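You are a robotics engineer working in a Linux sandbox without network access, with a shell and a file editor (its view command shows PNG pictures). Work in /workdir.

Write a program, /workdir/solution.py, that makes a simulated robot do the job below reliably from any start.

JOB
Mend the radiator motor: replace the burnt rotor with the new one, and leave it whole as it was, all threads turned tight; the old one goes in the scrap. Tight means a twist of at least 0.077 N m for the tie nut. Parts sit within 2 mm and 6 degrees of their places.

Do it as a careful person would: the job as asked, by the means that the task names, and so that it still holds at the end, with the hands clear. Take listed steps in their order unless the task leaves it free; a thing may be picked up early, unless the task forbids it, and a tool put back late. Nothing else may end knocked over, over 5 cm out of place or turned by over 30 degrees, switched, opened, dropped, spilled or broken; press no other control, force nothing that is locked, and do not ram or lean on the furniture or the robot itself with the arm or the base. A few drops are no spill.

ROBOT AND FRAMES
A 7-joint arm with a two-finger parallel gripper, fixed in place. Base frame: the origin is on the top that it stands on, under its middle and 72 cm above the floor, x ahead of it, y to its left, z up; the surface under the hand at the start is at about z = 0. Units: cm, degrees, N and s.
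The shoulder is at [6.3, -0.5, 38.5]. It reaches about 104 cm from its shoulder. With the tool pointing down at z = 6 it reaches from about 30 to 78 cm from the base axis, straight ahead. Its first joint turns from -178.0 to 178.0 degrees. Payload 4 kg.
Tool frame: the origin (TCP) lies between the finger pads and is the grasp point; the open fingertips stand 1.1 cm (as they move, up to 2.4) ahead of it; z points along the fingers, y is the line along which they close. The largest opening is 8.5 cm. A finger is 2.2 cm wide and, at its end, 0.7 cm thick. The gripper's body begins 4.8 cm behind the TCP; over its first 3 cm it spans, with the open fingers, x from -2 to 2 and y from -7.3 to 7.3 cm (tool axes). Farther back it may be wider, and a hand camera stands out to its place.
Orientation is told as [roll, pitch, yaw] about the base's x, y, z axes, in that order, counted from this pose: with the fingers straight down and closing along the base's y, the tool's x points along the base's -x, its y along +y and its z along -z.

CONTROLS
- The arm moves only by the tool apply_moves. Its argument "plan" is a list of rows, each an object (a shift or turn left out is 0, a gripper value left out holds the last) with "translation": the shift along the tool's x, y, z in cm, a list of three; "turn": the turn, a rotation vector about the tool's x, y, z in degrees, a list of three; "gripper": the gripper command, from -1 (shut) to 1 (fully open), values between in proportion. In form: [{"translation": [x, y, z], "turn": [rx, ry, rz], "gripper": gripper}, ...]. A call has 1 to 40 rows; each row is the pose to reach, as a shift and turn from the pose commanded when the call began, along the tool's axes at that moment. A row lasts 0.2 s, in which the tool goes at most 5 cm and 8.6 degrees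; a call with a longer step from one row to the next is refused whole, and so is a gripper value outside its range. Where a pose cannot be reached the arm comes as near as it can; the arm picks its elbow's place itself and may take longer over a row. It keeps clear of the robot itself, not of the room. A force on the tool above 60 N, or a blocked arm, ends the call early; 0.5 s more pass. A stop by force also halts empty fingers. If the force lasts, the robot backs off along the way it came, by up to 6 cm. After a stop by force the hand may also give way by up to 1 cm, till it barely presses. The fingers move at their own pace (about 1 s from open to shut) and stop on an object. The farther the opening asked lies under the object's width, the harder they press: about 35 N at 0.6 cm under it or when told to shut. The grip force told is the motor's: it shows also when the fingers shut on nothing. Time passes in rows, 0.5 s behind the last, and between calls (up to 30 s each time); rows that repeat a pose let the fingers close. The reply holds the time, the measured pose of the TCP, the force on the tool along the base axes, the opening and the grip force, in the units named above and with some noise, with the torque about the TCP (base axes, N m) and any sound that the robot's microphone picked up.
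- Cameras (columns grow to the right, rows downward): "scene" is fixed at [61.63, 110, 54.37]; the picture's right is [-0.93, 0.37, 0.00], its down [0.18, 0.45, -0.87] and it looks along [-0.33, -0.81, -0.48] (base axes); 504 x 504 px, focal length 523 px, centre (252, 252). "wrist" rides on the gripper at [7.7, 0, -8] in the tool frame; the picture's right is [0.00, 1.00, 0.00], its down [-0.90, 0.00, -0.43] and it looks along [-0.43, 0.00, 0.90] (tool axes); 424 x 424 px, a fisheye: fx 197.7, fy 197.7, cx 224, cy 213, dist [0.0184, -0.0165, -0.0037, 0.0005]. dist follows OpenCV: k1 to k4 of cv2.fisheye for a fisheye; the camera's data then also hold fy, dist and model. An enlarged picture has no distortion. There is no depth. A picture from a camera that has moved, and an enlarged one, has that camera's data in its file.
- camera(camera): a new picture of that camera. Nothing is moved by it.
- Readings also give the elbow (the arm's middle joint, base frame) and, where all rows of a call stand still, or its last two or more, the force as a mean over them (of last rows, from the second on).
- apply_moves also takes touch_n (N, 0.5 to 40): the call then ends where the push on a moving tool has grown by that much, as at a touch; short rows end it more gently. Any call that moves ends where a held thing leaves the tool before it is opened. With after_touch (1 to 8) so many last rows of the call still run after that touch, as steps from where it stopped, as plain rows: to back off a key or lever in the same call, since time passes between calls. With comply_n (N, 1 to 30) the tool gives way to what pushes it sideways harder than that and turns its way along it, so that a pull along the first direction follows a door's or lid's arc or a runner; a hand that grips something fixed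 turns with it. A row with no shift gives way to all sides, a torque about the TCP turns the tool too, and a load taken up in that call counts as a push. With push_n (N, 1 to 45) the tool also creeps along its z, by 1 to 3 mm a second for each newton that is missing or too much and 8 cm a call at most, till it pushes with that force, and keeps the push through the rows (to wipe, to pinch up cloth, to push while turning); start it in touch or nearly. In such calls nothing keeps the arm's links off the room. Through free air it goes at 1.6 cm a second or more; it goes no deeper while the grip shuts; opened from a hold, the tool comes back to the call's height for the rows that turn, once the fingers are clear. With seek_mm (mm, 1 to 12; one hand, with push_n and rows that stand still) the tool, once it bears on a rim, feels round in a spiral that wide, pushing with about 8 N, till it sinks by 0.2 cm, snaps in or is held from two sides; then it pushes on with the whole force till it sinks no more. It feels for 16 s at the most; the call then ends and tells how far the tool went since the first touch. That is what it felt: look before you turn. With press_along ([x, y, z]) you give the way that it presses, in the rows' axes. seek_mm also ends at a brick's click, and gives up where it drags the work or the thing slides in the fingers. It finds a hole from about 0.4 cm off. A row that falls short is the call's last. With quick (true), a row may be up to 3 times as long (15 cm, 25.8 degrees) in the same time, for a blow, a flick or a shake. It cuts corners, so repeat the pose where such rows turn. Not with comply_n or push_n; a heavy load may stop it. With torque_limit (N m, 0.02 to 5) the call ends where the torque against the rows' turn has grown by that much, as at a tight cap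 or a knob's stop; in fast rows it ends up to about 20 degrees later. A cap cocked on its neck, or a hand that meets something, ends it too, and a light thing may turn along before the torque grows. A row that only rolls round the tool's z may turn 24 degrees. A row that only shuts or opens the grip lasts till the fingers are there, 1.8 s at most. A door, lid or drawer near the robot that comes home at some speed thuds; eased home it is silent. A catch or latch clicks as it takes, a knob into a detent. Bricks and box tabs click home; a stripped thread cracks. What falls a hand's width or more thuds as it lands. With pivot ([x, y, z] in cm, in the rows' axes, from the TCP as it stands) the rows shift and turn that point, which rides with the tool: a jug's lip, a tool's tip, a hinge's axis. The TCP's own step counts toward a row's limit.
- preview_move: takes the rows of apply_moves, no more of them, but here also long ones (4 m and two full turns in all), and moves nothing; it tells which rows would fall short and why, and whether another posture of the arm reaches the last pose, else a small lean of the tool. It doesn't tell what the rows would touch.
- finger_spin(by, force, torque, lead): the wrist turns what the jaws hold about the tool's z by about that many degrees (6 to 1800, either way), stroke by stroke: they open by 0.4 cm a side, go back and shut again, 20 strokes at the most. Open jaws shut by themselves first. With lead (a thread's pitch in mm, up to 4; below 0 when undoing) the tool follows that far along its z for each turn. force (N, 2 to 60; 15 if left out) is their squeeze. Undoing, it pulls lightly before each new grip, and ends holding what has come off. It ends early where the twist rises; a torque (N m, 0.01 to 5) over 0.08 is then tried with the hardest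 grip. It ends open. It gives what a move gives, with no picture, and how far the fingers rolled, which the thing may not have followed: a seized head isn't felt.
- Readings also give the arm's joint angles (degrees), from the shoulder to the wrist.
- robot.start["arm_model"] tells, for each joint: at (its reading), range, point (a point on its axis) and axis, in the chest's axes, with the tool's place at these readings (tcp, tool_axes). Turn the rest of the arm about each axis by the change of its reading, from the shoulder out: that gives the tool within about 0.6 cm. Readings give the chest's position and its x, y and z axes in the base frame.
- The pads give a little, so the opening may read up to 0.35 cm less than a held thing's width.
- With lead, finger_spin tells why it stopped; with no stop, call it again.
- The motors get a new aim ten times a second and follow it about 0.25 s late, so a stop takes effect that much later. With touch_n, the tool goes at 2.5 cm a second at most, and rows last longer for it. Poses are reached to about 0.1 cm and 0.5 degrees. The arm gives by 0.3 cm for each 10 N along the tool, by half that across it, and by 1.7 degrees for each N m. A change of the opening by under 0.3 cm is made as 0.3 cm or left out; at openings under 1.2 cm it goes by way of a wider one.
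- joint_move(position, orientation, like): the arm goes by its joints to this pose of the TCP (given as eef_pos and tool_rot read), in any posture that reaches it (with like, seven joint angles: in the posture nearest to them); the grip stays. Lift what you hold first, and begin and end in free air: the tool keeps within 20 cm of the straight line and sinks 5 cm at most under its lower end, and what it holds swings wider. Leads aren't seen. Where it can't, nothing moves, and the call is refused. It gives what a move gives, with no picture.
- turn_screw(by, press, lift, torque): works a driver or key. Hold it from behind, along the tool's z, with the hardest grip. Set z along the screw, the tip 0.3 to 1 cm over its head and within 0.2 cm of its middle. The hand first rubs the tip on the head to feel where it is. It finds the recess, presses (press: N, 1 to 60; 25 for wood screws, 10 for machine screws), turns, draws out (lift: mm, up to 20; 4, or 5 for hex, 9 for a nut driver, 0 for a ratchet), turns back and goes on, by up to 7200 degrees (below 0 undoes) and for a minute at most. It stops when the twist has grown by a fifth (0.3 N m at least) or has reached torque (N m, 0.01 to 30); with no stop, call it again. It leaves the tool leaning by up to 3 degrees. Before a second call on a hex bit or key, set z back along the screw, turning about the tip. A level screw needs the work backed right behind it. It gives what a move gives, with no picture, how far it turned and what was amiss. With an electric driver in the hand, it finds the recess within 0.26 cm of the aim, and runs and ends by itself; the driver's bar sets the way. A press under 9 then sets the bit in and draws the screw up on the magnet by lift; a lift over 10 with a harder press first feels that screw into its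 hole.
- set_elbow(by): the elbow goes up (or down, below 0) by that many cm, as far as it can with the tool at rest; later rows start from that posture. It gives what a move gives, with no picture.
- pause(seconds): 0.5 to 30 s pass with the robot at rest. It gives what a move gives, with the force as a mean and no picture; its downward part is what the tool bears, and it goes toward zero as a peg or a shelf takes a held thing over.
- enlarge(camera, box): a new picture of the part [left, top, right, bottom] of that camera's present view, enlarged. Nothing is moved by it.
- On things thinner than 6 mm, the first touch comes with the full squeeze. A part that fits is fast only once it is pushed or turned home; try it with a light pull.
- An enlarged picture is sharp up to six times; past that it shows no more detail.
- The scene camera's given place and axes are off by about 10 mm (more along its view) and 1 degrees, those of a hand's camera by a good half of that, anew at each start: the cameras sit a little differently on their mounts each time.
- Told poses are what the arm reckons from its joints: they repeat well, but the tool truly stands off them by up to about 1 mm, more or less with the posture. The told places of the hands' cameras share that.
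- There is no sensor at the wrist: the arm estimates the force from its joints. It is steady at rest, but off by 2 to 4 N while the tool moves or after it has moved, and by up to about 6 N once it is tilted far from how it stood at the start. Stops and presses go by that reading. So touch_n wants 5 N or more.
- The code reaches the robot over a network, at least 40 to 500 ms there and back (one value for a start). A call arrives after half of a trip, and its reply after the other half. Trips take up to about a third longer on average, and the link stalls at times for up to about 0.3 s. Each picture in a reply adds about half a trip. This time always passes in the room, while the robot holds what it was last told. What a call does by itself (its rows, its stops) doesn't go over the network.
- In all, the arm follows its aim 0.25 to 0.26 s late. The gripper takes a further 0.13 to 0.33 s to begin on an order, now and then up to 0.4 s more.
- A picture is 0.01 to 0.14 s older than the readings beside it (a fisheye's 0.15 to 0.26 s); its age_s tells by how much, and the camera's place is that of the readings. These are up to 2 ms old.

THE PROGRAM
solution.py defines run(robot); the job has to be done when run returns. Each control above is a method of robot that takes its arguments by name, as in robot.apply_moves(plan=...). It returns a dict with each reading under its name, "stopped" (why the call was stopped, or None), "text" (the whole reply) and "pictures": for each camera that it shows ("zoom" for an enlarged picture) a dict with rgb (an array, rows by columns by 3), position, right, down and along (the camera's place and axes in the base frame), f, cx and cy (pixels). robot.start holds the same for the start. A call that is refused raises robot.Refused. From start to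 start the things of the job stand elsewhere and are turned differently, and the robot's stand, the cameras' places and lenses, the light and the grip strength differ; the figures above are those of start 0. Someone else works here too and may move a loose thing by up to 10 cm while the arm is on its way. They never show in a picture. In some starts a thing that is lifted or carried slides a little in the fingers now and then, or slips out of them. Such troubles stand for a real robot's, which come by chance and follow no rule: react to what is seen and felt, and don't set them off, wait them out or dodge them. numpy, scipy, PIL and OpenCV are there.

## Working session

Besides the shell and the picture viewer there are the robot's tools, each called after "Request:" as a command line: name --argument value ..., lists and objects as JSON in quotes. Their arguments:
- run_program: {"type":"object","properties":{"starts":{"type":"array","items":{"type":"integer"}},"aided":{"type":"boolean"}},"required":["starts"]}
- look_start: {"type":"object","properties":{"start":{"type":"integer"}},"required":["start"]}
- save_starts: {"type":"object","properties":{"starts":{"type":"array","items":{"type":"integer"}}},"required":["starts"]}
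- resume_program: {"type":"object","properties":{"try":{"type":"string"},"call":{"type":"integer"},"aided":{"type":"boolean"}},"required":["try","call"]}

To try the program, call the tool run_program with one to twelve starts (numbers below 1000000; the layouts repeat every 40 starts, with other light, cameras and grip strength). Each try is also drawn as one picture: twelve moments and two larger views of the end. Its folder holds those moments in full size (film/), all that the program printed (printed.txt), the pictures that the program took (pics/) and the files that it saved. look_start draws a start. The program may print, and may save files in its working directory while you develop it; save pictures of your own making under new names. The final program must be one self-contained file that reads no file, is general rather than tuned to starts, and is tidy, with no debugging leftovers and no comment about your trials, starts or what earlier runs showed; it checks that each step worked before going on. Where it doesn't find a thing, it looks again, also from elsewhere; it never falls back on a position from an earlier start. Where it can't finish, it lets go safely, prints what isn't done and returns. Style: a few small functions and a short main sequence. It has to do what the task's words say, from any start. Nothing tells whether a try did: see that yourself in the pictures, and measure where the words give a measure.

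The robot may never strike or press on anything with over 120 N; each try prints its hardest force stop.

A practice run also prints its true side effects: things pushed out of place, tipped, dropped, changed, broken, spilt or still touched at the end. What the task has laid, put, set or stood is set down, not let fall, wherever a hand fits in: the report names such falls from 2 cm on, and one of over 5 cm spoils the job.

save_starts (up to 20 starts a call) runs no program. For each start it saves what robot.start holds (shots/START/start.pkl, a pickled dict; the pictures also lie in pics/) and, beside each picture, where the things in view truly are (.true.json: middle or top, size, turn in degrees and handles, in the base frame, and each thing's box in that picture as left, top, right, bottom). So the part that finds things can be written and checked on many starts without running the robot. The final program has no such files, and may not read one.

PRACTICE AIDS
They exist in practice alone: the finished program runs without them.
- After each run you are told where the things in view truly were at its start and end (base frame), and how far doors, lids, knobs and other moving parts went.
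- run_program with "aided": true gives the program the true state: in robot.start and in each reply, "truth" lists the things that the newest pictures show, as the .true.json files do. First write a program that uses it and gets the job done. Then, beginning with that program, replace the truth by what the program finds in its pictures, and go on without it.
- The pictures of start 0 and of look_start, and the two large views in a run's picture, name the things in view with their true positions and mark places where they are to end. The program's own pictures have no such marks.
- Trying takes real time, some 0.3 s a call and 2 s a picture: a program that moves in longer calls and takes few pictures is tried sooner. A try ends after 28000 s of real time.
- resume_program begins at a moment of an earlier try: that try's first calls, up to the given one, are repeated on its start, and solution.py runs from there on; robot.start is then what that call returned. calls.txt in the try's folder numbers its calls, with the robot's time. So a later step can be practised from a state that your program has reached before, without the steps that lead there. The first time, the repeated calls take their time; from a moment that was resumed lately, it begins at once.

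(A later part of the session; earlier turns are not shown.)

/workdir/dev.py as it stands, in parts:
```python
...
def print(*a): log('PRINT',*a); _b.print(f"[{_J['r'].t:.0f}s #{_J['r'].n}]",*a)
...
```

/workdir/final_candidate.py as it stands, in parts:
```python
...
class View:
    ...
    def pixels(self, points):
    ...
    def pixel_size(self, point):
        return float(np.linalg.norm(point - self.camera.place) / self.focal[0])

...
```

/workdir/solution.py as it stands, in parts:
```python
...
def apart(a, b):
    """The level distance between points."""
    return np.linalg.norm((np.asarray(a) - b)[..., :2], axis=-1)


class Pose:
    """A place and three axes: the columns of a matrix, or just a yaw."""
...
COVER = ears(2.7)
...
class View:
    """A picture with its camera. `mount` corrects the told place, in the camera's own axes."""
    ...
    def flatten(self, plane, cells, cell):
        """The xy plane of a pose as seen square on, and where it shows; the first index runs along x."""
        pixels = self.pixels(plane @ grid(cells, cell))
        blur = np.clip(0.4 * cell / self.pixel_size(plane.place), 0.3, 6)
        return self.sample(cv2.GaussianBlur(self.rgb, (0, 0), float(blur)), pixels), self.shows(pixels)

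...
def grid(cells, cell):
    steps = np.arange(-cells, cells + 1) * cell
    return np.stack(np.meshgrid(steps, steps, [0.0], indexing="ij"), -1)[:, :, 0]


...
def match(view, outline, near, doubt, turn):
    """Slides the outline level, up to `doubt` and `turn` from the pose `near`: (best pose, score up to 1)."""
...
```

View /workdir/runs/040_start85035/film.png

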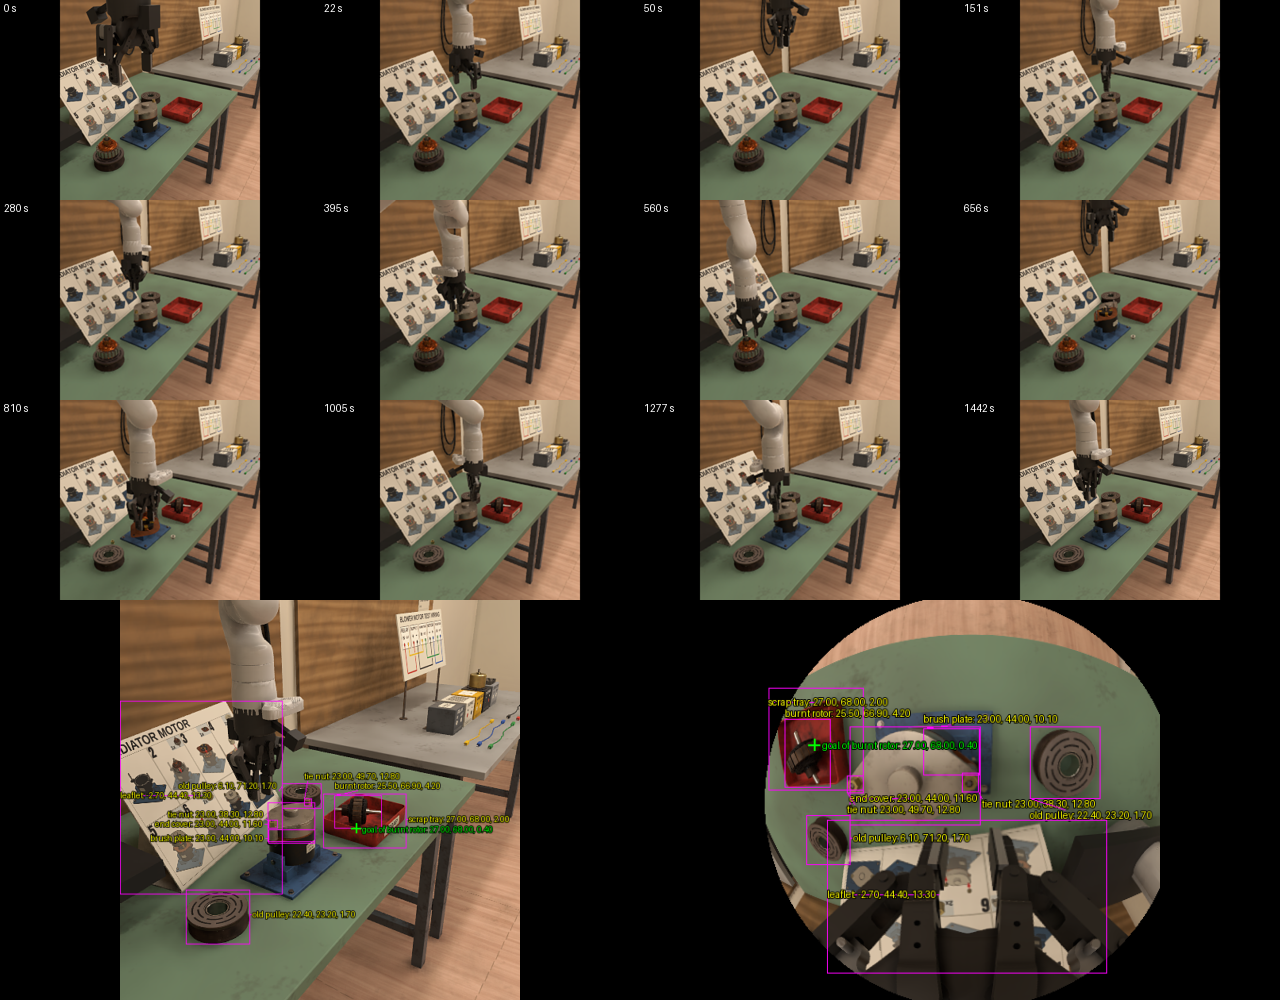

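```bash
cd /workdir && ls runs/040_start85035 runs/040_start85035/film; sed -n '1,6p' runs/040_start85035/calls.txt | cut -c1-250; grep -n -i "stopped\|touch" runs/040_start81031/calls.txt | cut -c1-200 | head -30
```

```text
runs/040_start85035:
calls.txt
film
film.png
pics
printed.txt
solution.py

runs/040_start85035/film:
00_0s.png
01_22s.png
02_50s.png
03_151s.png
04_280s.png
05_395s.png
06_560s.png
07_656s.png
08_810s.png
09_1005s.png
10_1277s.png
11_1442s.png
1 4.7 s joint_move
2 5.7 s apply_moves
3 5.8 s enlarge
4 15.9 s joint_move
5 16.9 s apply_moves
6 16.9 s enlarge
```

```bash
cd /workdir && python - <<'EOF'
import glob, cv2, numpy as np
def sheet(run, out, pat='*_wrist.png', n=12, size=318, lo=0, hi=9999):
    fs=[f for f in sorted(glob.glob(f'runs/{run}/pics/{pat}')) if lo<=int(f.split('/')[-1][:3])<=hi][:n]
    ims=[]
    for f in fs:
        im=cv2.resize(cv2.imread(f),(size,size)); cv2.putText(im,f.split('/')[-1][:3],(4,18),0,0.6,(0,255,255),2); ims.append(im)
    while len(ims)%4: ims.append(np.zeros_like(ims[0]))
    cv2.imwrite(out,np.vstack([np.hstack(ims[i:i+4]) for i in range(0,len(ims),4)]))
sheet('040_start85035','v/a.png',lo=1)
sheet('040_start81031','v/b.png',pat='*.png',lo=325,hi=420,n=12)
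sheet('040_start77023','v/c.png',pat='*.png',lo=415,hi=560,n=16,size=280)
EOF
ls runs/040_start77023/pics | grep png | tail -50 | tr '\n' ' '; echo; ls runs/040_start81031/pics | grep png | tail -50 | tr '\n' ' '
```

```text
330_wrist.png 335_zoom.png 344_zoom.png 355_zoom.png 359_wrist.png 363_zoom.png 374_zoom.png 385_zoom.png 388_wrist.png 392_zoom.png 403_zoom.png 413_zoom.png 423_zoom.png 432_zoom.png 445_zoom.png 449_wrist.png 453_zoom.png 462_wrist.png 466_zoom.png 471_wrist.png 472_zoom.png 473_zoom.png 474_zoom.png 475_zoom.png 476_zoom.png 477_zoom.png 478_zoom.png 479_zoom.png 480_zoom.png 481_zoom.png 482_zoom.png 483_zoom.png 484_zoom.png 485_zoom.png 486_zoom.png 487_zoom.png 488_zoom.png 489_zoom.png 490_zoom.png 494_zoom.png 512_zoom.png 516_wrist.png 521_zoom.png 533_wrist.png 537_zoom.png 546_zoom.png 556_zoom.png 566_zoom.png 575_zoom.png 584_zoom.png 
350_zoom.png 354_wrist.png 355_zoom.png 356_zoom.png 357_zoom.png 358_zoom.png 359_zoom.png 360_zoom.png 361_zoom.png 362_zoom.png 363_zoom.png 364_zoom.png 365_zoom.png 366_zoom.png 367_zoom.png 368_zoom.png 369_zoom.png 370_zoom.png 371_zoom.png 372_zoom.png 373_zoom.png 374_zoom.png 375_zoom.png 376_zoom.png 377_zoom.png 378_zoom.png 379_zoom.png 380_zoom.png 381_zoom.png 385_zoom.png 396_zoom.png 407_zoom.png 411_wrist.png 415_zoom.png 424_zoom.png 436_zoom.png 439_wrist.png 443_zoom.png 453_zoom.png 463_zoom.png 473_zoom.png 483_zoom.png 492_zoom.png 496_wrist.png 500_zoom.png 509_zoom.png 519_zoom.png 529_zoom.png 538_zoom.png 548_zoom.png 
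```

View /workdir/v/a.png

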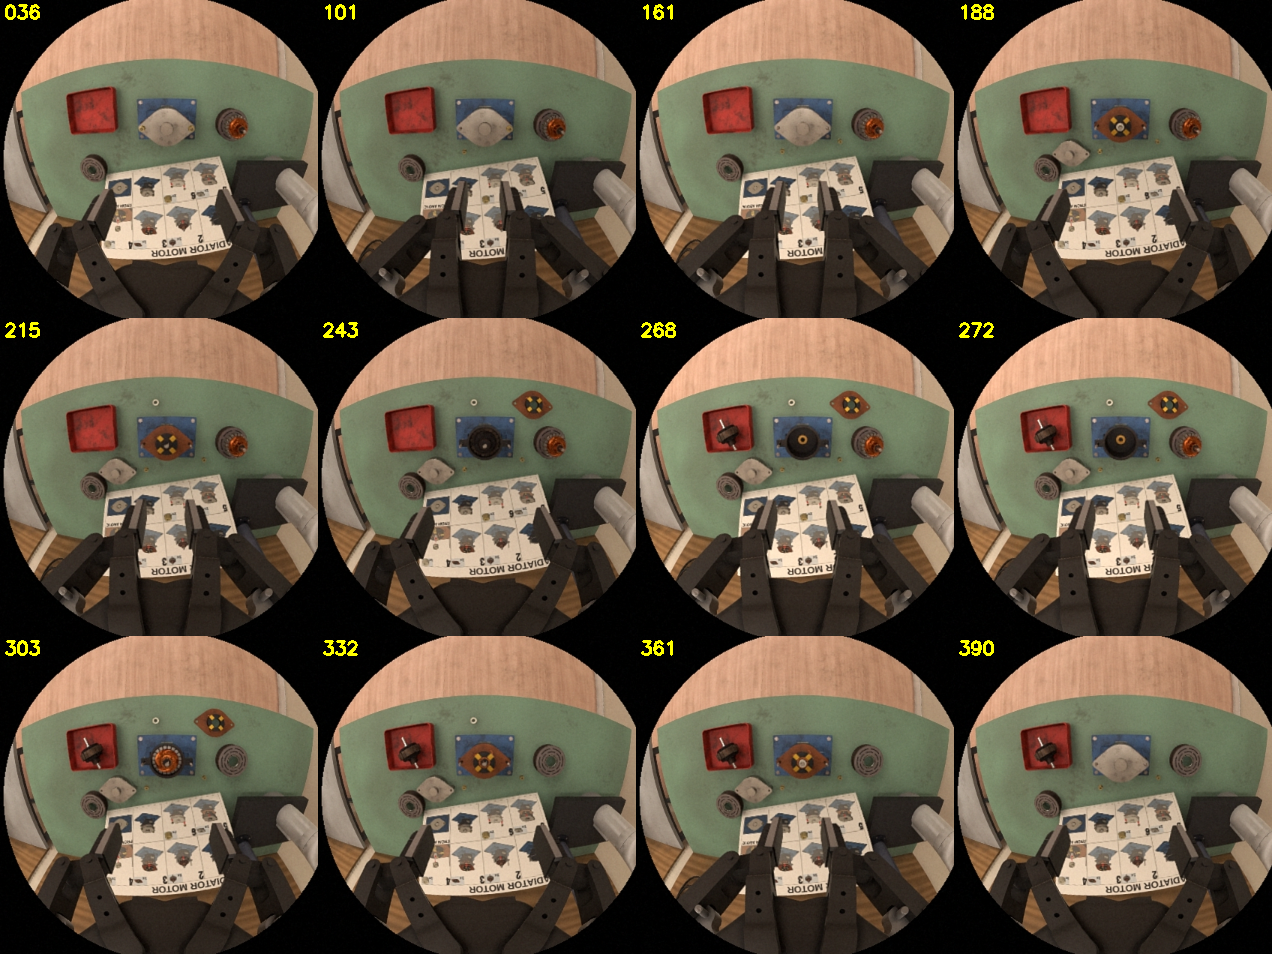

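View /workdir/v/b.png

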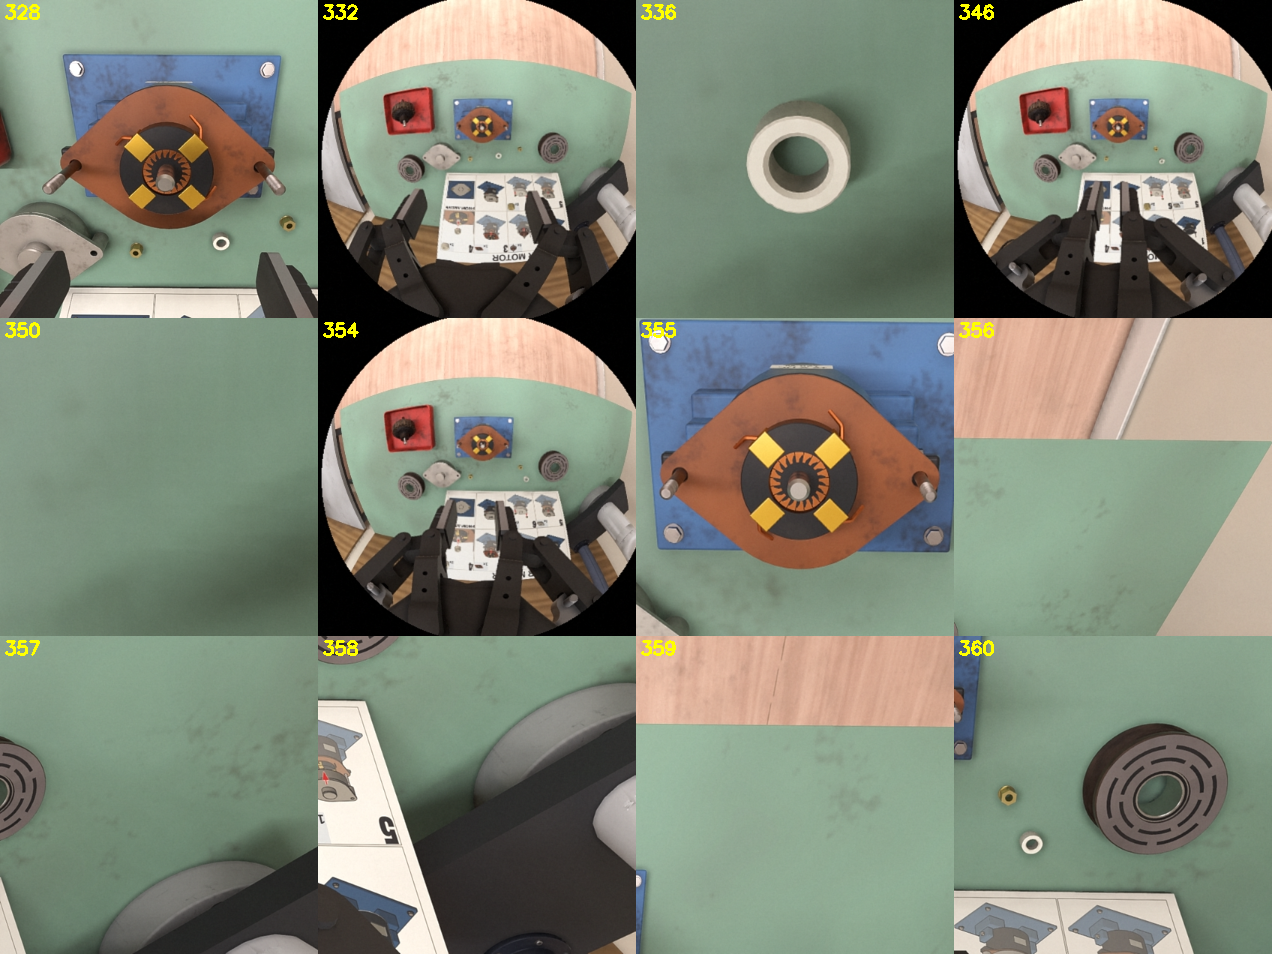

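```bash
cd /workdir && ls runs/040_start85035/pics | grep png | sed -n '22,36p' | tr '\n' ' '; python - <<'EOF'
import json, glob, cv2, numpy as np
from solution import *
def load(f):
    d=json.load(open(f[:-4]+'.json')); d['rgb']=cv2.imread(f)[...,::-1]; return d
fs=sorted(glob.glob('runs/040_start85035/pics/*_zoom.png'))
out=[]
for f in fs:
    n=int(f.split('/')[-1][:3])
    if 161<n<188 or 361<n<385:
        v=View(load(f)); c=v.camera; t=(2.7-c.place[2])/c.axes[2,2]; g=c.place+t*c.axes[:,2]
        if apart(g,[23,44,0])>8:
            p,s=match(v,COVER,Pose([g[0],g[1],0]),4,90); pts=p@COVER[:,:3]
            print(n,p.place.round(2),round(p.yaw),round(s,2),'nearest to pulley centre',apart(pts,[6,71,0]).min().round(2)); out.append(cv2.imread(f))
cv2.imwrite('v/a.png',np.hstack(out))
import pickle
for f in sorted(glob.glob('shots/*/pics/*.true.json')+glob.glob('shots/*/*.true.json'))[:6]:
    T=json.load(open(f)); T=T if isinstance(T,list) else T.get('things',T)
    print([ (t['name'],t.get('size')) for t in T if 'pulley' in t['name']][:1])
EOF
```

```text
106_zoom.png 116_zoom.png 127_zoom.png 157_zoom.png 161_wrist.png 165_zoom.png 184_zoom.png 188_wrist.png 192_zoom.png 211_zoom.png 215_wrist.png 220_zoom.png 239_zoom.png 243_wrist.png 244_zoom.png 184 [12.09 60.81  0.  ] 90 0.92 nearest to pulley centre 6.63
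365 [12.08 60.73  0.  ] -90 0.91 nearest to pulley centre 6.68
[('old pulley', [10.4, 10.4, 3.3])]
[('old pulley', [10.4, 10.4, 3.3])]
[('old pulley', [10.4, 10.4, 3.3])]
[('old pulley', [10.4, 10.4, 3.3])]
[('old pulley', [10.4, 10.4, 3.3])]
[('old pulley', [10.4, 10.4, 3.3])]
```

View /workdir/v/a.png

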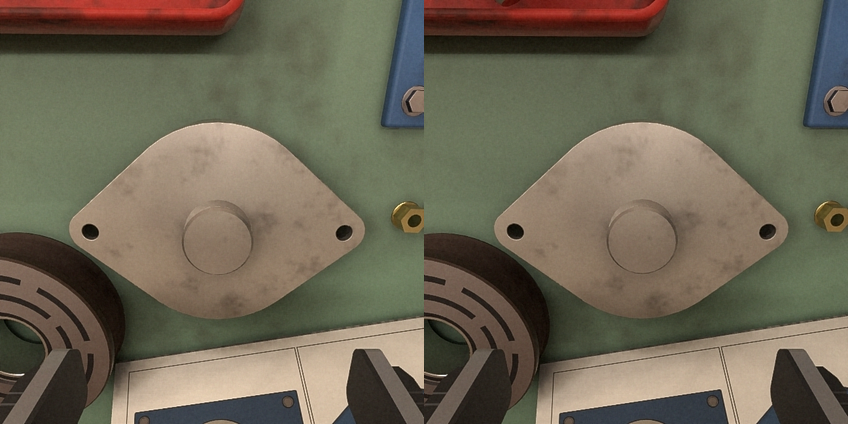

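View /workdir/v/c.png

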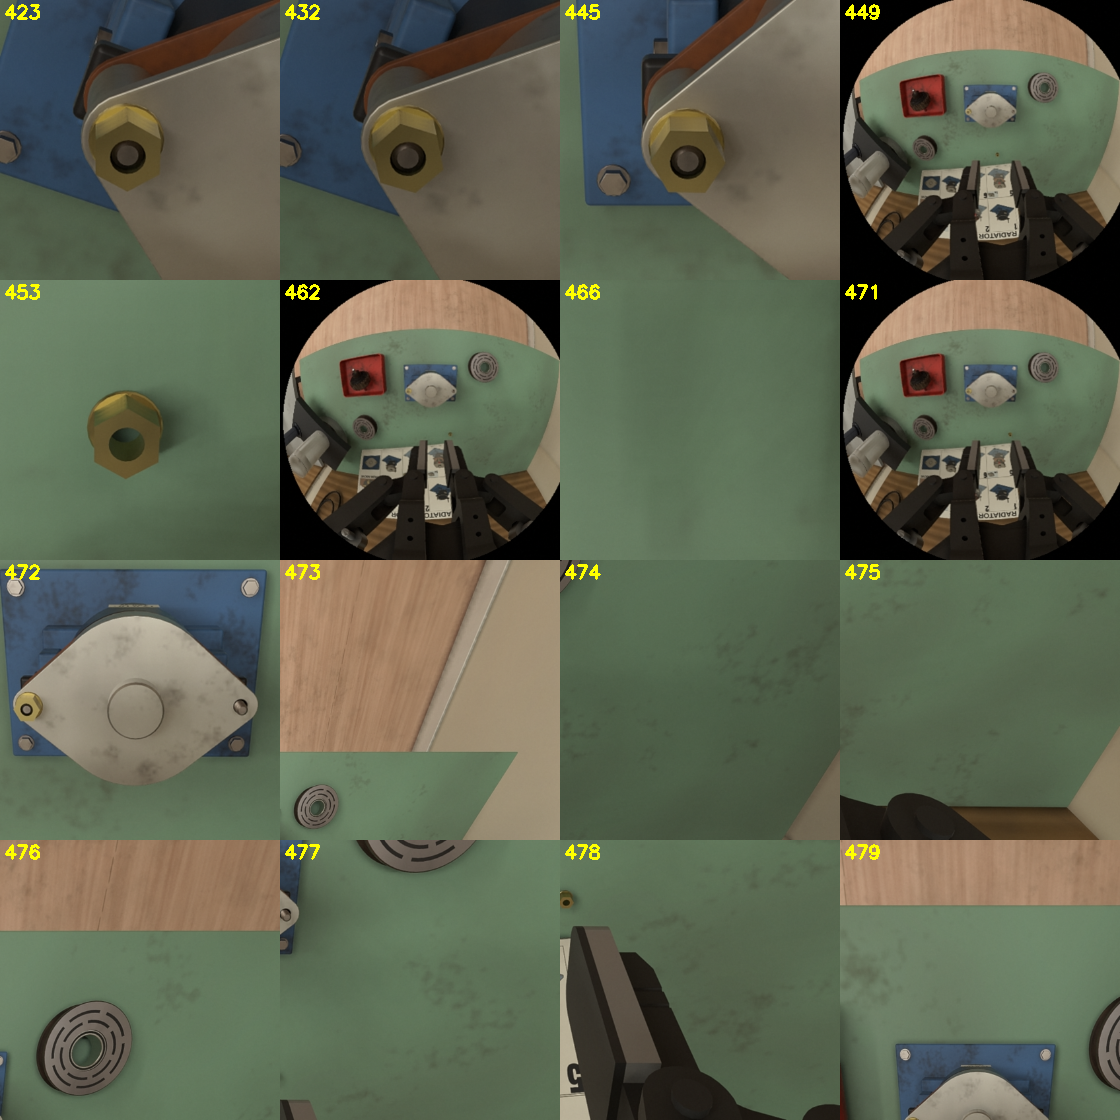

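```bash
cd /workdir && python - <<'EOF'
import json, glob, cv2, numpy as np
from solution import *
def load(f):
    d=json.load(open(f[:-4]+'.json')); d['rgb']=cv2.imread(f)[...,::-1]; return d
fs=sorted(glob.glob('runs/040_start85035/pics/*_wrist.png'))[1:]
def patch(f,c):
    v=View(load(f)); im,_=v.flatten(Pose(c),60,0.1); return im.mean(2).astype(np.float32)
def shift(a,b,r):
    m=(np.linalg.norm(grid(60,0.1),axis=-1)<r).astype(np.uint8); w=np.eye(2,3,dtype=np.float32)
    _,w=cv2.findTransformECC(a,b,w,cv2.MOTION_TRANSLATION,(3,200,1e-6),m,3); return w[::-1,2]*0.1
for f in fs:
    print(f.split('/')[-1][:3],'pulley',shift(patch(fs[0],[6,71,3.3]),patch(f,[6,71,3.3]),4.6).round(2),
          'tray corner',shift(patch(fs[0],[20,76.5,4]),patch(f,[20,76.5,4]),3).round(2))
EOF
```

```text
036 pulley [ 0. -0.] tray corner [ 0. -0.]
101 pulley [ 0.03 -0.01] tray corner [ 0.04 -0.  ]
161 pulley [0.05 0.  ] tray corner [ 0.05 -0.03]
188 pulley [0.04 0.02] tray corner [ 0.01 -0.01]
215 pulley [0.05 0.01] tray corner [0.02 0.01]
243 pulley [0.03 0.03] tray corner [0.05 0.03]
268 pulley [0.04 0.01] tray corner [0.01 0.03]
272 pulley [0.04 0.01] tray corner [0.03 0.04]
303 pulley [-0.01  0.01] tray corner [0.02 0.02]
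332 pulley [0.04 0.  ] tray corner [0.05 0.03]
361 pulley [ 0.05 -0.  ] tray corner [0.03 0.02]
390 pulley [0.04 0.02] tray corner [0.02 0.03]
450 pulley [-0.04  0.02] tray corner [0.   0.03]
```

Request:
run_program --starts '[87000,88002,89004,90005,91009,92010,93012,94016,95025,96028,97036,98038]'

```text
start 87000: the program ran to its end; ended at 1441 s after 470 calls; force stops 0; side effects: none; picture: runs/041_start87000/film.png
truly, at the start (base frame, cm): new rotor middle [29.2, 14.9, 5.5], turned 69.0 degrees; brush plate middle [28.0, 39.0, 10.1], turned 90.0 degrees; end cover middle [28.0, 39.0, 11.7], turned 90.0 degrees; tie nut middle [28.0, 33.3, 12.8], turned 90.0 degrees; tie nut middle [28.0, 44.7, 12.8], turned 90.0 degrees; scrap top [32.0, 63.0, 0.4], turned 90.0 degrees; leaflet middle [6.7, 37.3, 13.3], turned 99.0 degrees; scrap tray middle [32.0, 63.0, 2.0], turned 90.0 degrees; old pulley middle [11.0, 66.0, 1.7], turned 90.0 degrees; old pulley middle [29.2, 14.9, 1.7], turned 69.0 degrees
truly, at the end (base frame, cm): brush plate middle [28.0, 39.0, 10.1], turned 90.0 degrees; end cover middle [28.0, 39.0, 11.6], turned 90.0 degrees; tie nut middle [28.0, 33.3, 12.8], turned 62.0 degrees; tie nut middle [28.0, 44.7, 12.8], turned -63.0 degrees; burnt rotor middle [33.0, 62.3, 4.0], turned 88.0 degrees; scrap top [32.0, 63.0, 0.4], turned 90.0 degrees; leaflet middle [6.7, 37.3, 13.3], turned 99.0 degrees; old pulley middle [29.2, 14.9, 1.7], turned 69.0 degrees; scrap tray middle [32.0, 63.0, 2.0], turned 90.0 degrees; old pulley middle [11.0, 66.0, 1.7], turned 90.0 degrees
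The motor is mended.

start 88002: the program ran to its end; ended at 1645 s after 461 calls; force stops 0; side effects: none; picture: runs/041_start88002/film.png
truly, at the start (base frame, cm): new rotor middle [70.9, -34.4, 5.5], turned 138.0 degrees; brush plate middle [52.3, -19.8, 10.1], turned 135.0 degrees; end cover middle [52.3, -19.8, 11.7], turned 135.0 degrees; tie nut middle [56.4, -23.8, 12.8], turned 135.0 degrees; tie nut middle [48.3, -15.8, 12.8], turned 135.0 degrees; scrap top [38.2, 0.0, 0.4], turned 135.0 degrees; scrap tray middle [38.2, 0.0, 2.0], turned 135.0 degrees
truly, at the end (base frame, cm): brush plate middle [52.4, -19.8, 10.1], turned 135.0 degrees; end cover middle [52.4, -19.8, 11.6], turned 135.0 degrees; tie nut middle [56.4, -23.8, 12.8], turned 108.0 degrees; tie nut middle [48.3, -15.8, 12.8], turned 42.0 degrees; burnt rotor middle [37.9, -1.1, 4.0], turned 137.0 degrees; scrap top [38.2, 0.0, 0.4], turned 135.0 degrees; old pulley middle [70.9, -34.4, 1.7], turned 138.0 degrees; leaflet middle [36.6, -49.3, 13.3], turned 123.0 degrees; scrap tray middle [38.2, 0.0, 2.0], turned 135.0 degrees; old pulley middle [21.2, -12.7, 1.7], turned 135.0 degrees
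The motor is mended.

start 89004: the program ran to its end; ended at 1542 s after 505 calls; force stops 0; side effects: none; picture: runs/041_start89004/film.png
truly, at the start (base frame, cm): new rotor middle [38.0, 32.5, 5.5], turned -54.0 degrees; brush plate middle [29.7, 39.6, 10.1], turned 45.0 degrees; end cover middle [29.7, 39.6, 11.7], turned 45.0 degrees; tie nut middle [25.7, 35.6, 12.8], turned 45.0 degrees; tie nut middle [33.7, 43.6, 12.8], turned 45.0 degrees; scrap top [49.5, 53.7, 0.4], turned 45.0 degrees; leaflet middle [5.6, 52.6, 13.3], turned 42.0 degrees; old pulley middle [15.6, 24.0, 1.7], turned 45.0 degrees; scrap tray middle [49.5, 53.7, 2.0], turned 45.0 degrees
truly, at the end (base frame, cm): brush plate middle [29.7, 39.6, 10.1], turned 45.0 degrees; end cover middle [29.7, 39.6, 11.6], turned 45.0 degrees; tie nut middle [25.7, 35.6, 12.8], turned -110.0 degrees; tie nut middle [33.7, 43.6, 12.8], turned -161.0 degrees; burnt rotor middle [48.9, 54.6, 4.0], turned 31.0 degrees; scrap top [49.5, 53.7, 0.4], turned 45.0 degrees; scrap tray middle [49.5, 53.7, 2.0], turned 45.0 degrees; old pulley middle [15.6, 24.0, 1.7], turned 45.0 degrees; leaflet middle [5.6, 52.6, 13.3], turned 42.0 degrees; old pulley middle [36.8, 70.7, 1.7], turned 45.0 degrees
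screw_on: the fingers did not close on the second tie nut
The motor is mended.

start 90005: the program ran to its end; ended at 1504 s after 460 calls; force stops 0; side effects: none; picture: runs/041_start90005/film.png
truly, at the start (base frame, cm): new rotor middle [36.4, 13.8, 5.5], turned 79.0 degrees; brush plate middle [50.9, 25.5, 10.1], turned 45.0 degrees; end cover middle [50.9, 25.5, 11.7], turned 45.0 degrees; tie nut middle [46.9, 21.4, 12.8], turned 45.0 degrees; tie nut middle [54.9, 29.5, 12.8], turned 45.0 degrees; scrap top [70.7, 39.6, 0.4], turned 45.0 degrees; old pulley middle [36.4, 13.8, 1.7], turned 79.0 degrees
truly, at the end (base frame, cm): brush plate middle [50.9, 25.4, 10.1], turned 45.0 degrees; end cover middle [51.0, 25.5, 11.6], turned 45.0 degrees; tie nut middle [46.9, 21.4, 12.8], turned -42.0 degrees; tie nut middle [54.9, 29.5, 12.8], turned -109.0 degrees; burnt rotor middle [73.0, 39.1, 4.0], turned 74.0 degrees; scrap top [70.7, 39.6, 0.4], turned 45.0 degrees; old pulley middle [36.4, 13.8, 1.7], turned 79.0 degrees; leaflet middle [20.6, 43.9, 13.3], turned 41.0 degrees; scrap tray middle [70.7, 39.6, 2.0], turned 45.0 degrees; old pulley middle [58.0, 56.6, 1.7], turned 45.0 degrees
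The motor is mended.

start 91009: the program ran to its end; ended at 1478 s after 471 calls; force stops 0; side effects: none; picture: runs/041_start91009/film.png
truly, at the start (base frame, cm): new rotor middle [32.1, 19.2, 5.5], turned 64.0 degrees; brush plate middle [43.8, 32.5, 10.1], turned 45.0 degrees; end cover middle [43.8, 32.5, 11.7], turned 45.0 degrees; tie nut middle [39.8, 28.5, 12.8], turned 45.0 degrees; tie nut middle [47.9, 36.6, 12.8], turned 45.0 degrees; scrap top [63.6, 46.7, 0.4], turned 45.0 degrees; leaflet middle [18.6, 42.9, 13.3], turned 30.0 degrees; old pulley middle [32.1, 19.2, 1.7], turned 64.0 degrees
truly, at the end (base frame, cm): brush plate middle [43.8, 32.6, 10.1], turned 45.0 degrees; end cover middle [43.8, 32.5, 11.6], turned 45.0 degrees; tie nut middle [39.8, 28.5, 12.8], turned 19.0 degrees; tie nut middle [47.9, 36.6, 12.8], turned 11.0 degrees; burnt rotor middle [64.7, 46.6, 4.0], turned 76.0 degrees; scrap top [63.6, 46.7, 0.4], turned 45.0 degrees; old pulley middle [32.1, 19.2, 1.7], turned 64.0 degrees; leaflet middle [18.6, 42.9, 13.3], turned 30.0 degrees; scrap tray middle [63.6, 46.7, 2.0], turned 45.0 degrees; old pulley middle [50.9, 63.6, 1.7], turned 45.0 degrees
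The motor is mended.

start 92010: the program ran to its end; ended at 1423 s after 462 calls; force stops 0; side effects: none; picture: runs/041_start92010/film.png
truly, at the start (base frame, cm): new rotor middle [34.0, 9.6, 5.5], turned 54.0 degrees; brush plate middle [58.0, 18.4, 10.1], turned 45.0 degrees; end cover middle [58.0, 18.4, 11.7], turned 45.0 degrees; tie nut middle [54.0, 14.4, 12.8], turned 45.0 degrees; tie nut middle [62.0, 22.4, 12.8], turned 45.0 degrees; scrap top [77.8, 32.5, 0.4], turned 45.0 degrees; leaflet middle [38.6, 49.6, 13.3], turned 43.0 degrees
truly, at the end (base frame, cm): brush plate middle [58.0, 18.4, 10.1], turned 45.0 degrees; end cover middle [58.0, 18.4, 11.6], turned 45.0 degrees; tie nut middle [54.0, 14.4, 12.8], turned -103.0 degrees; tie nut middle [62.0, 22.4, 12.8], turned -107.0 degrees; burnt rotor middle [78.8, 32.8, 4.0], turned 77.0 degrees; scrap top [77.8, 32.5, 0.4], turned 45.0 degrees; old pulley middle [34.0, 9.6, 1.7], turned 54.0 degrees; scrap tray middle [77.8, 32.5, 2.0], turned 45.0 degrees; leaflet middle [38.6, 49.6, 13.3], turned 43.0 degrees; old pulley middle [65.1, 49.5, 1.7], turned 45.0 degrees
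The motor is mended.

start 93012: the program ran to its end; ended at 1598 s after 527 calls; force stops 0; side effects: none; picture: runs/041_start93012/film.png
truly, at the start (base frame, cm): new rotor middle [74.1, 21.2, 5.5], turned -155.0 degrees; brush plate middle [51.0, 23.0, 10.1], turned 180.0 degrees; end cover middle [51.0, 23.0, 11.7], turned 180.0 degrees; tie nut middle [56.7, 23.0, 12.8], turned 180.0 degrees; tie nut middle [45.3, 23.0, 12.8], turned 180.0 degrees; scrap top [27.0, 27.0, 0.4], turned 180.0 degrees; scrap tray middle [27.0, 27.0, 2.0], turned 180.0 degrees
truly, at the end (base frame, cm): brush plate middle [50.9, 23.0, 10.1], turned -180.0 degrees; end cover middle [51.0, 23.0, 11.6], turned -180.0 degrees; tie nut middle [56.7, 23.0, 12.8], turned 35.0 degrees; tie nut middle [45.3, 23.0, 12.8], turned 88.0 degrees; burnt rotor middle [27.5, 26.2, 4.0], turned -179.0 degrees; scrap top [27.0, 27.0, 0.4], turned 180.0 degrees; old pulley middle [74.1, 21.2, 1.7], turned -155.0 degrees; leaflet middle [58.5, -4.0, 13.3], turned 170.0 degrees; scrap tray middle [27.0, 27.0, 2.0], turned 180.0 degrees; old pulley middle [24.0, 6.0, 1.7], turned 180.0 degrees
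The motor is mended.

start 94016: the program ran to its end; ended at 1584 s after 513 calls; force stops 0; side effects: none; picture: runs/041_start94016/film.png
truly, at the start (base frame, cm): new rotor middle [74.4, 16.9, 5.5], turned -150.0 degrees; brush plate middle [51.0, 23.0, 10.1], turned 180.0 degrees; end cover middle [51.0, 23.0, 11.7], turned 180.0 degrees; tie nut middle [56.7, 23.0, 12.8], turned 180.0 degrees; tie nut middle [45.3, 23.0, 12.8], turned 180.0 degrees; scrap top [27.0, 27.0, 0.4], turned 180.0 degrees; leaflet middle [59.4, -12.2, 13.3], turned -177.0 degrees; old pulley middle [74.4, 16.9, 1.7], turned -150.0 degrees; old pulley middle [24.0, 6.0, 1.7], turned 180.0 degrees; scrap tray middle [27.0, 27.0, 2.0], turned 180.0 degrees
truly, at the end (base frame, cm): brush plate middle [51.0, 22.9, 10.1], turned 180.0 degrees; end cover middle [51.0, 23.0, 11.6], turned -180.0 degrees; tie nut middle [56.7, 23.0, 12.8], turned -30.0 degrees; tie nut middle [45.3, 23.0, 12.8], turned 148.0 degrees; burnt rotor middle [27.5, 27.8, 4.2], turned 169.0 degrees; scrap top [26.9, 27.0, 0.4], turned 180.0 degrees; old pulley middle [74.4, 16.9, 1.7], turned -150.0 degrees; leaflet middle [59.4, -12.2, 13.3], turned -177.0 degrees; scrap tray middle [26.9, 27.0, 2.0], turned 180.0 degrees; old pulley middle [24.0, 6.0, 1.7], turned 180.0 degrees
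screw_on: the fingers did not close on the first tie nut
The motor is mended.

start 95025: the program ran to its end; ended at 1470 s after 462 calls; force stops 0; side effects: none; picture: runs/041_start95025/film.png
truly, at the start (base frame, cm): new rotor middle [69.2, -31.6, 5.5], turned 116.0 degrees; brush plate middle [52.3, -19.8, 10.1], turned 135.0 degrees; end cover middle [52.3, -19.8, 11.7], turned 135.0 degrees; tie nut middle [56.4, -23.8, 12.8], turned 135.0 degrees; tie nut middle [48.3, -15.8, 12.8], turned 135.0 degrees; scrap top [38.2, 0.0, 0.4], turned 135.0 degrees; scrap tray middle [38.2, 0.0, 2.0], turned 135.0 degrees
truly, at the end (base frame, cm): brush plate middle [52.3, -19.8, 10.1], turned 135.0 degrees; end cover middle [52.3, -19.8, 11.6], turned 135.0 degrees; tie nut middle [56.4, -23.8, 12.8], turned -134.0 degrees; tie nut middle [48.3, -15.8, 12.8], turned 43.0 degrees; burnt rotor middle [37.0, -0.7, 4.0], turned 134.0 degrees; scrap top [38.2, 0.0, 0.4], turned 135.0 degrees; old pulley middle [69.2, -31.6, 1.7], turned 116.0 degrees; leaflet middle [41.4, -43.6, 13.3], turned 148.0 degrees; scrap tray middle [38.2, 0.0, 2.0], turned 135.0 degrees; old pulley middle [21.2, -12.7, 1.7], turned 135.0 degrees
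The motor is mended.

start 96028: the program ran to its end; ended at 1584 s after 530 calls; force stops 0; side effects: none; picture: runs/041_start96028/film.png
truly, at the start (base frame, cm): new rotor middle [35.7, 31.2, 5.5], turned 130.0 degrees; brush plate middle [28.0, 54.0, 10.1], turned 90.0 degrees; end cover middle [28.0, 54.0, 11.7], turned 90.0 degrees; tie nut middle [28.0, 48.3, 12.8], turned 90.0 degrees; tie nut middle [28.0, 59.7, 12.8], turned 90.0 degrees; scrap top [32.0, 78.0, 0.4], turned 90.0 degrees; old pulley middle [35.7, 31.2, 1.7], turned 130.0 degrees; leaflet middle [-2.1, 43.1, 13.3], turned 98.0 degrees
truly, at the end (base frame, cm): brush plate middle [28.0, 54.1, 10.1], turned 90.0 degrees; end cover middle [28.0, 54.0, 11.6], turned 91.0 degrees; tie nut middle [28.0, 48.3, 12.8], turned -112.0 degrees; tie nut middle [28.0, 59.7, 12.8], turned -59.0 degrees; burnt rotor middle [32.5, 78.9, 4.0], turned 136.0 degrees; scrap top [32.0, 78.0, 0.4], turned 90.0 degrees; old pulley middle [35.7, 31.2, 1.7], turned 130.0 degrees; leaflet middle [-2.1, 43.1, 13.3], turned 98.0 degrees; scrap tray middle [32.0, 78.0, 2.0], turned 90.0 degrees; old pulley middle [11.0, 81.0, 1.7], turned 90.0 degrees
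park: the end cover has left the fingers
The motor is mended.

start 97036: the program ran to its end; ended at 1496 s after 460 calls; force stops 0; side effects: none; picture: runs/041_start97036/film.png
truly, at the start (base frame, cm): new rotor middle [39.2, -9.9, 5.5], turned -19.0 degrees; brush plate middle [54.0, -18.0, 10.1], turned 0.0 degrees; end cover middle [54.0, -18.0, 11.7], turned 0.0 degrees; tie nut middle [48.3, -18.0, 12.8], turned 0.0 degrees; tie nut middle [59.7, -18.0, 12.8], turned 0.0 degrees; scrap top [78.0, -22.0, 0.4], turned 0.0 degrees; old pulley middle [39.2, -9.9, 1.7], turned -19.0 degrees
truly, at the end (base frame, cm): brush plate middle [54.1, -17.9, 10.1], turned 0.0 degrees; end cover middle [54.1, -18.0, 11.6], turned 0.0 degrees; tie nut middle [48.3, -18.0, 12.8], turned -22.0 degrees; tie nut middle [59.7, -18.0, 12.8], turned -152.0 degrees; burnt rotor middle [79.0, -22.4, 4.0], turned 31.0 degrees; scrap top [78.0, -22.0, 0.4], turned 0.0 degrees; old pulley middle [39.2, -9.9, 1.7], turned -19.0 degrees; leaflet middle [44.2, 14.9, 13.3], turned 14.0 degrees; scrap tray middle [78.0, -22.0, 2.0], turned 0.0 degrees; old pulley middle [81.0, -1.0, 1.7], turned 0.0 degrees
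The motor is mended.

start 98038: the program ran to its end; ended at 1753 s after 521 calls; force stops 0; side effects: none; picture: runs/041_start98038/film.png
truly, at the start (base frame, cm): new rotor middle [73.0, 13.9, 5.5], turned 162.0 degrees; brush plate middle [51.0, 23.0, 10.1], turned -180.0 degrees; end cover middle [51.0, 23.0, 11.7], turned -180.0 degrees; tie nut middle [56.7, 23.0, 12.8], turned -180.0 degrees; tie nut middle [45.3, 23.0, 12.8], turned -180.0 degrees; scrap top [27.0, 27.0, 0.4], turned 180.0 degrees; leaflet middle [55.2, -5.4, 13.3], turned 178.0 degrees; old pulley middle [73.0, 13.9, 1.7], turned 162.0 degrees; old pulley middle [24.0, 6.0, 1.7], turned 180.0 degrees
truly, at the end (base frame, cm): brush plate middle [51.0, 23.0, 10.1], turned 180.0 degrees; end cover middle [51.1, 23.0, 11.6], turned 180.0 degrees; tie nut middle [56.7, 23.0, 12.8], turned 33.0 degrees; tie nut middle [45.3, 23.0, 12.8], turned -35.0 degrees; burnt rotor middle [26.7, 25.9, 4.0], turned 179.0 degrees; scrap top [27.0, 27.0, 0.4], turned -180.0 degrees; old pulley middle [73.0, 13.9, 1.7], turned 162.0 degrees; leaflet middle [55.2, -5.4, 13.3], turned 178.0 degrees; scrap tray middle [27.0, 27.0, 2.0], turned -180.0 degrees; old pulley middle [24.0, 6.0, 1.7], turned 180.0 degrees
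The motor is mended.
```

```bash
cd /workdir && python - <<'EOF'
import json, glob, cv2, numpy as np
from solution import *
M={75020:(54,-18),76022:(51,23),77023:(52.35,-19.8),78024:(50.9,25.45),79026:(28,44),80030:(23,49),81031:(58,18.4),82032:(51,23),83033:(23,54),84034:(52.35,-19.8),85035:(23,44),86037:(58,18.4),
87000:(28,39),88002:(52.35,-19.8),89004:(29.7,39.6),90005:(50.9,25.45),91009:(43.85,32.55),92010:(58,18.4),93012:(51,23),94016:(51,23),95025:(52.35,-19.8),96028:(28,54),97036:(54,-18),98038:(51,23)}
def load(f):
    d=json.load(open(f[:-4]+'.json')); d['rgb']=cv2.imread(f)[...,::-1]; return d
ims=[]
for s,(x,y) in M.items():
    best=None
    for f in sorted(glob.glob(f'runs/04[01]_start{s}/pics/*_zoom.png')):
        v=View(load(f)); p=np.array([x,y,11.8])
        if np.linalg.norm(v.pixels(p)-212)<70 and v.pixel_size(p)*212<3.2: best=f
    im=cv2.resize(cv2.imread(best),(210,210)); cv2.putText(im,f'{s} #{best.split("/")[-1][:3]}',(3,16),0,0.5,(0,255,255),2); ims.append(im)
cv2.imwrite('v/a.png',np.vstack([np.hstack(ims[i:i+6]) for i in range(0,24,6)]))
EOF
md5sum solution.py final_candidate.py runs/041_start98038/solution.py runs/040_start75020/solution.py; cat runs/04[01]_*/printed.txt | sort | uniq -c
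```

```text
5c98b99022039a86e1c2056304303ff0  solution.py
5c98b99022039a86e1c2056304303ff0  final_candidate.py
5c98b99022039a86e1c2056304303ff0  runs/041_start98038/solution.py
5c98b99022039a86e1c2056304303ff0  runs/040_start75020/solution.py
     24 The motor is mended.
      1 fit: the fingers did not close on the spacer
      1 park: the end cover has left the fingers
      1 screw_on: the fingers did not close on the first tie nut
      2 screw_on: the fingers did not close on the second tie nut
      1 screw_on: the second tie nut has left the fingers
[ WARN:0@1.606] global loadsave.cpp:275 findDecoder imread_(''): can't open/read file: check file path/integrity
Traceback (most recent call last):
  File "<stdin>", line 13, in <module>
cv2.error: OpenCV(4.12.0) /io/opencv/modules/imgproc/src/resize.cpp:4208: error: (-215:Assertion failed) !ssize.empty() in function 'resize'
```

View /workdir/v/a.png

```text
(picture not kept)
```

View /workdir/runs/041_start96028/film.png

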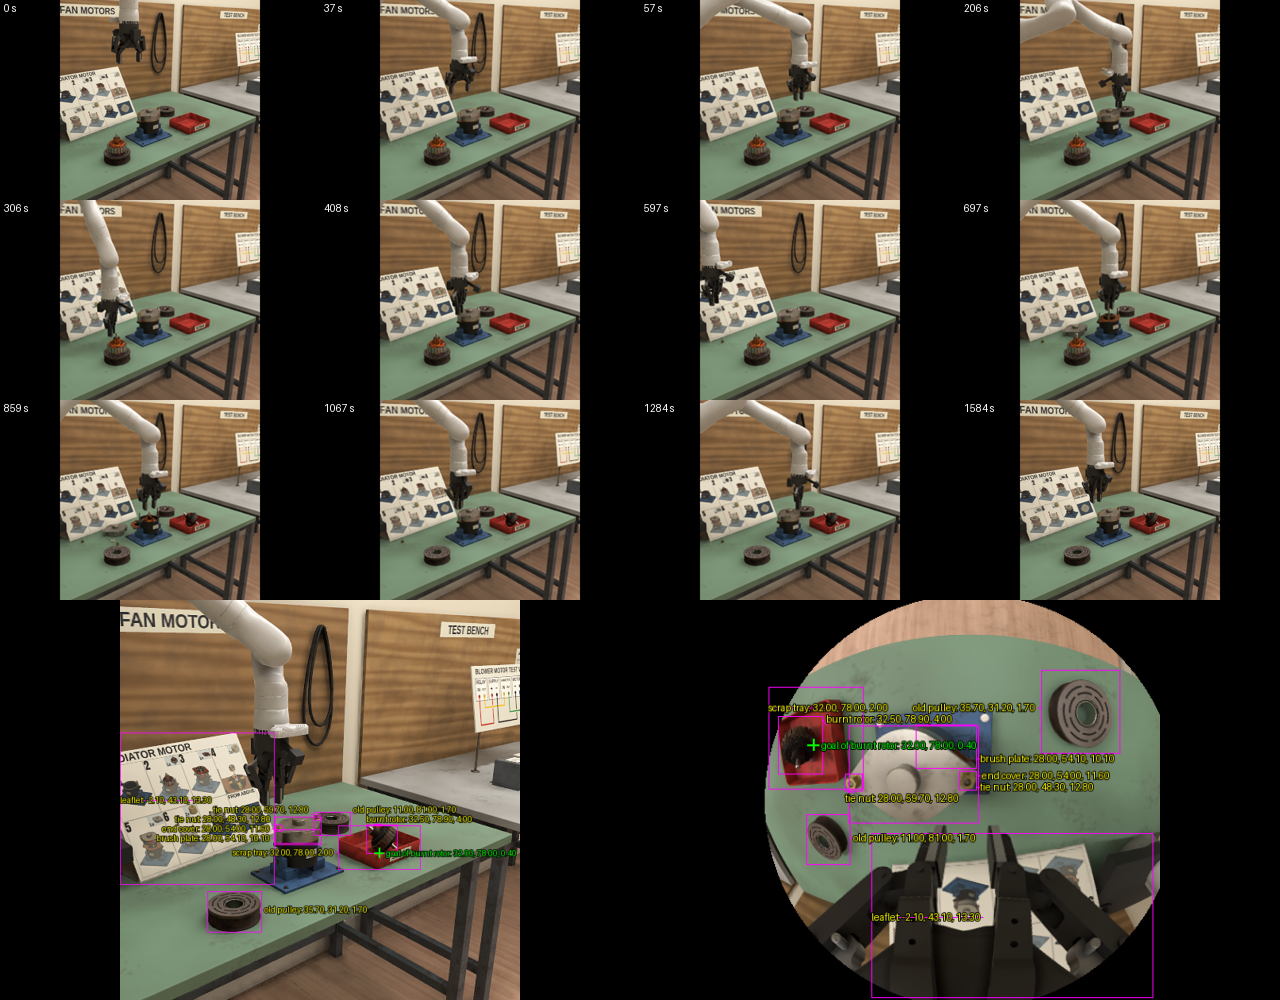

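```bash
cd /workdir && python - <<'EOF'
import json, glob, cv2, numpy as np
from solution import *
M={75020:(54,-18),76022:(51,23),77023:(52.35,-19.8),78024:(50.9,25.45),79026:(28,44),80030:(23,49),81031:(58,18.4),82032:(51,23),83033:(23,54),84034:(52.35,-19.8),85035:(23,44),86037:(58,18.4),
87000:(28,39),88002:(52.35,-19.8),89004:(29.7,39.6),90005:(50.9,25.45),91009:(43.85,32.55),92010:(58,18.4),93012:(51,23),94016:(51,23),95025:(52.35,-19.8),96028:(28,54),97036:(54,-18),98038:(51,23)}
def load(f):
    d=json.load(open(f[:-4]+'.json')); d['rgb']=cv2.imread(f)[...,::-1]; return d
ims=[]
for s,(x,y) in M.items():
    best=None
    for f in sorted(glob.glob(f'runs/04[01]_start{s}/pics/*_zoom.png')):
        v=View(load(f)); p=np.array([x,y,11.6])
        if np.linalg.norm(v.pixels(p)-212)<60 and v.pixel_size(p)*212<5: best=f
    im=cv2.resize(cv2.imread(best),(210,210)) if best else np.zeros((210,210,3),np.uint8)
    cv2.putText(im,f'{s} #{best.split("/")[-1][:3] if best else "-"}',(3,16),0,0.5,(0,255,255),2); ims.append(im)
cv2.imwrite('v/d.png',np.vstack([np.hstack(ims[i:i+6]) for i in range(0,24,6)]))
EOF
```

```text
(no output)
```

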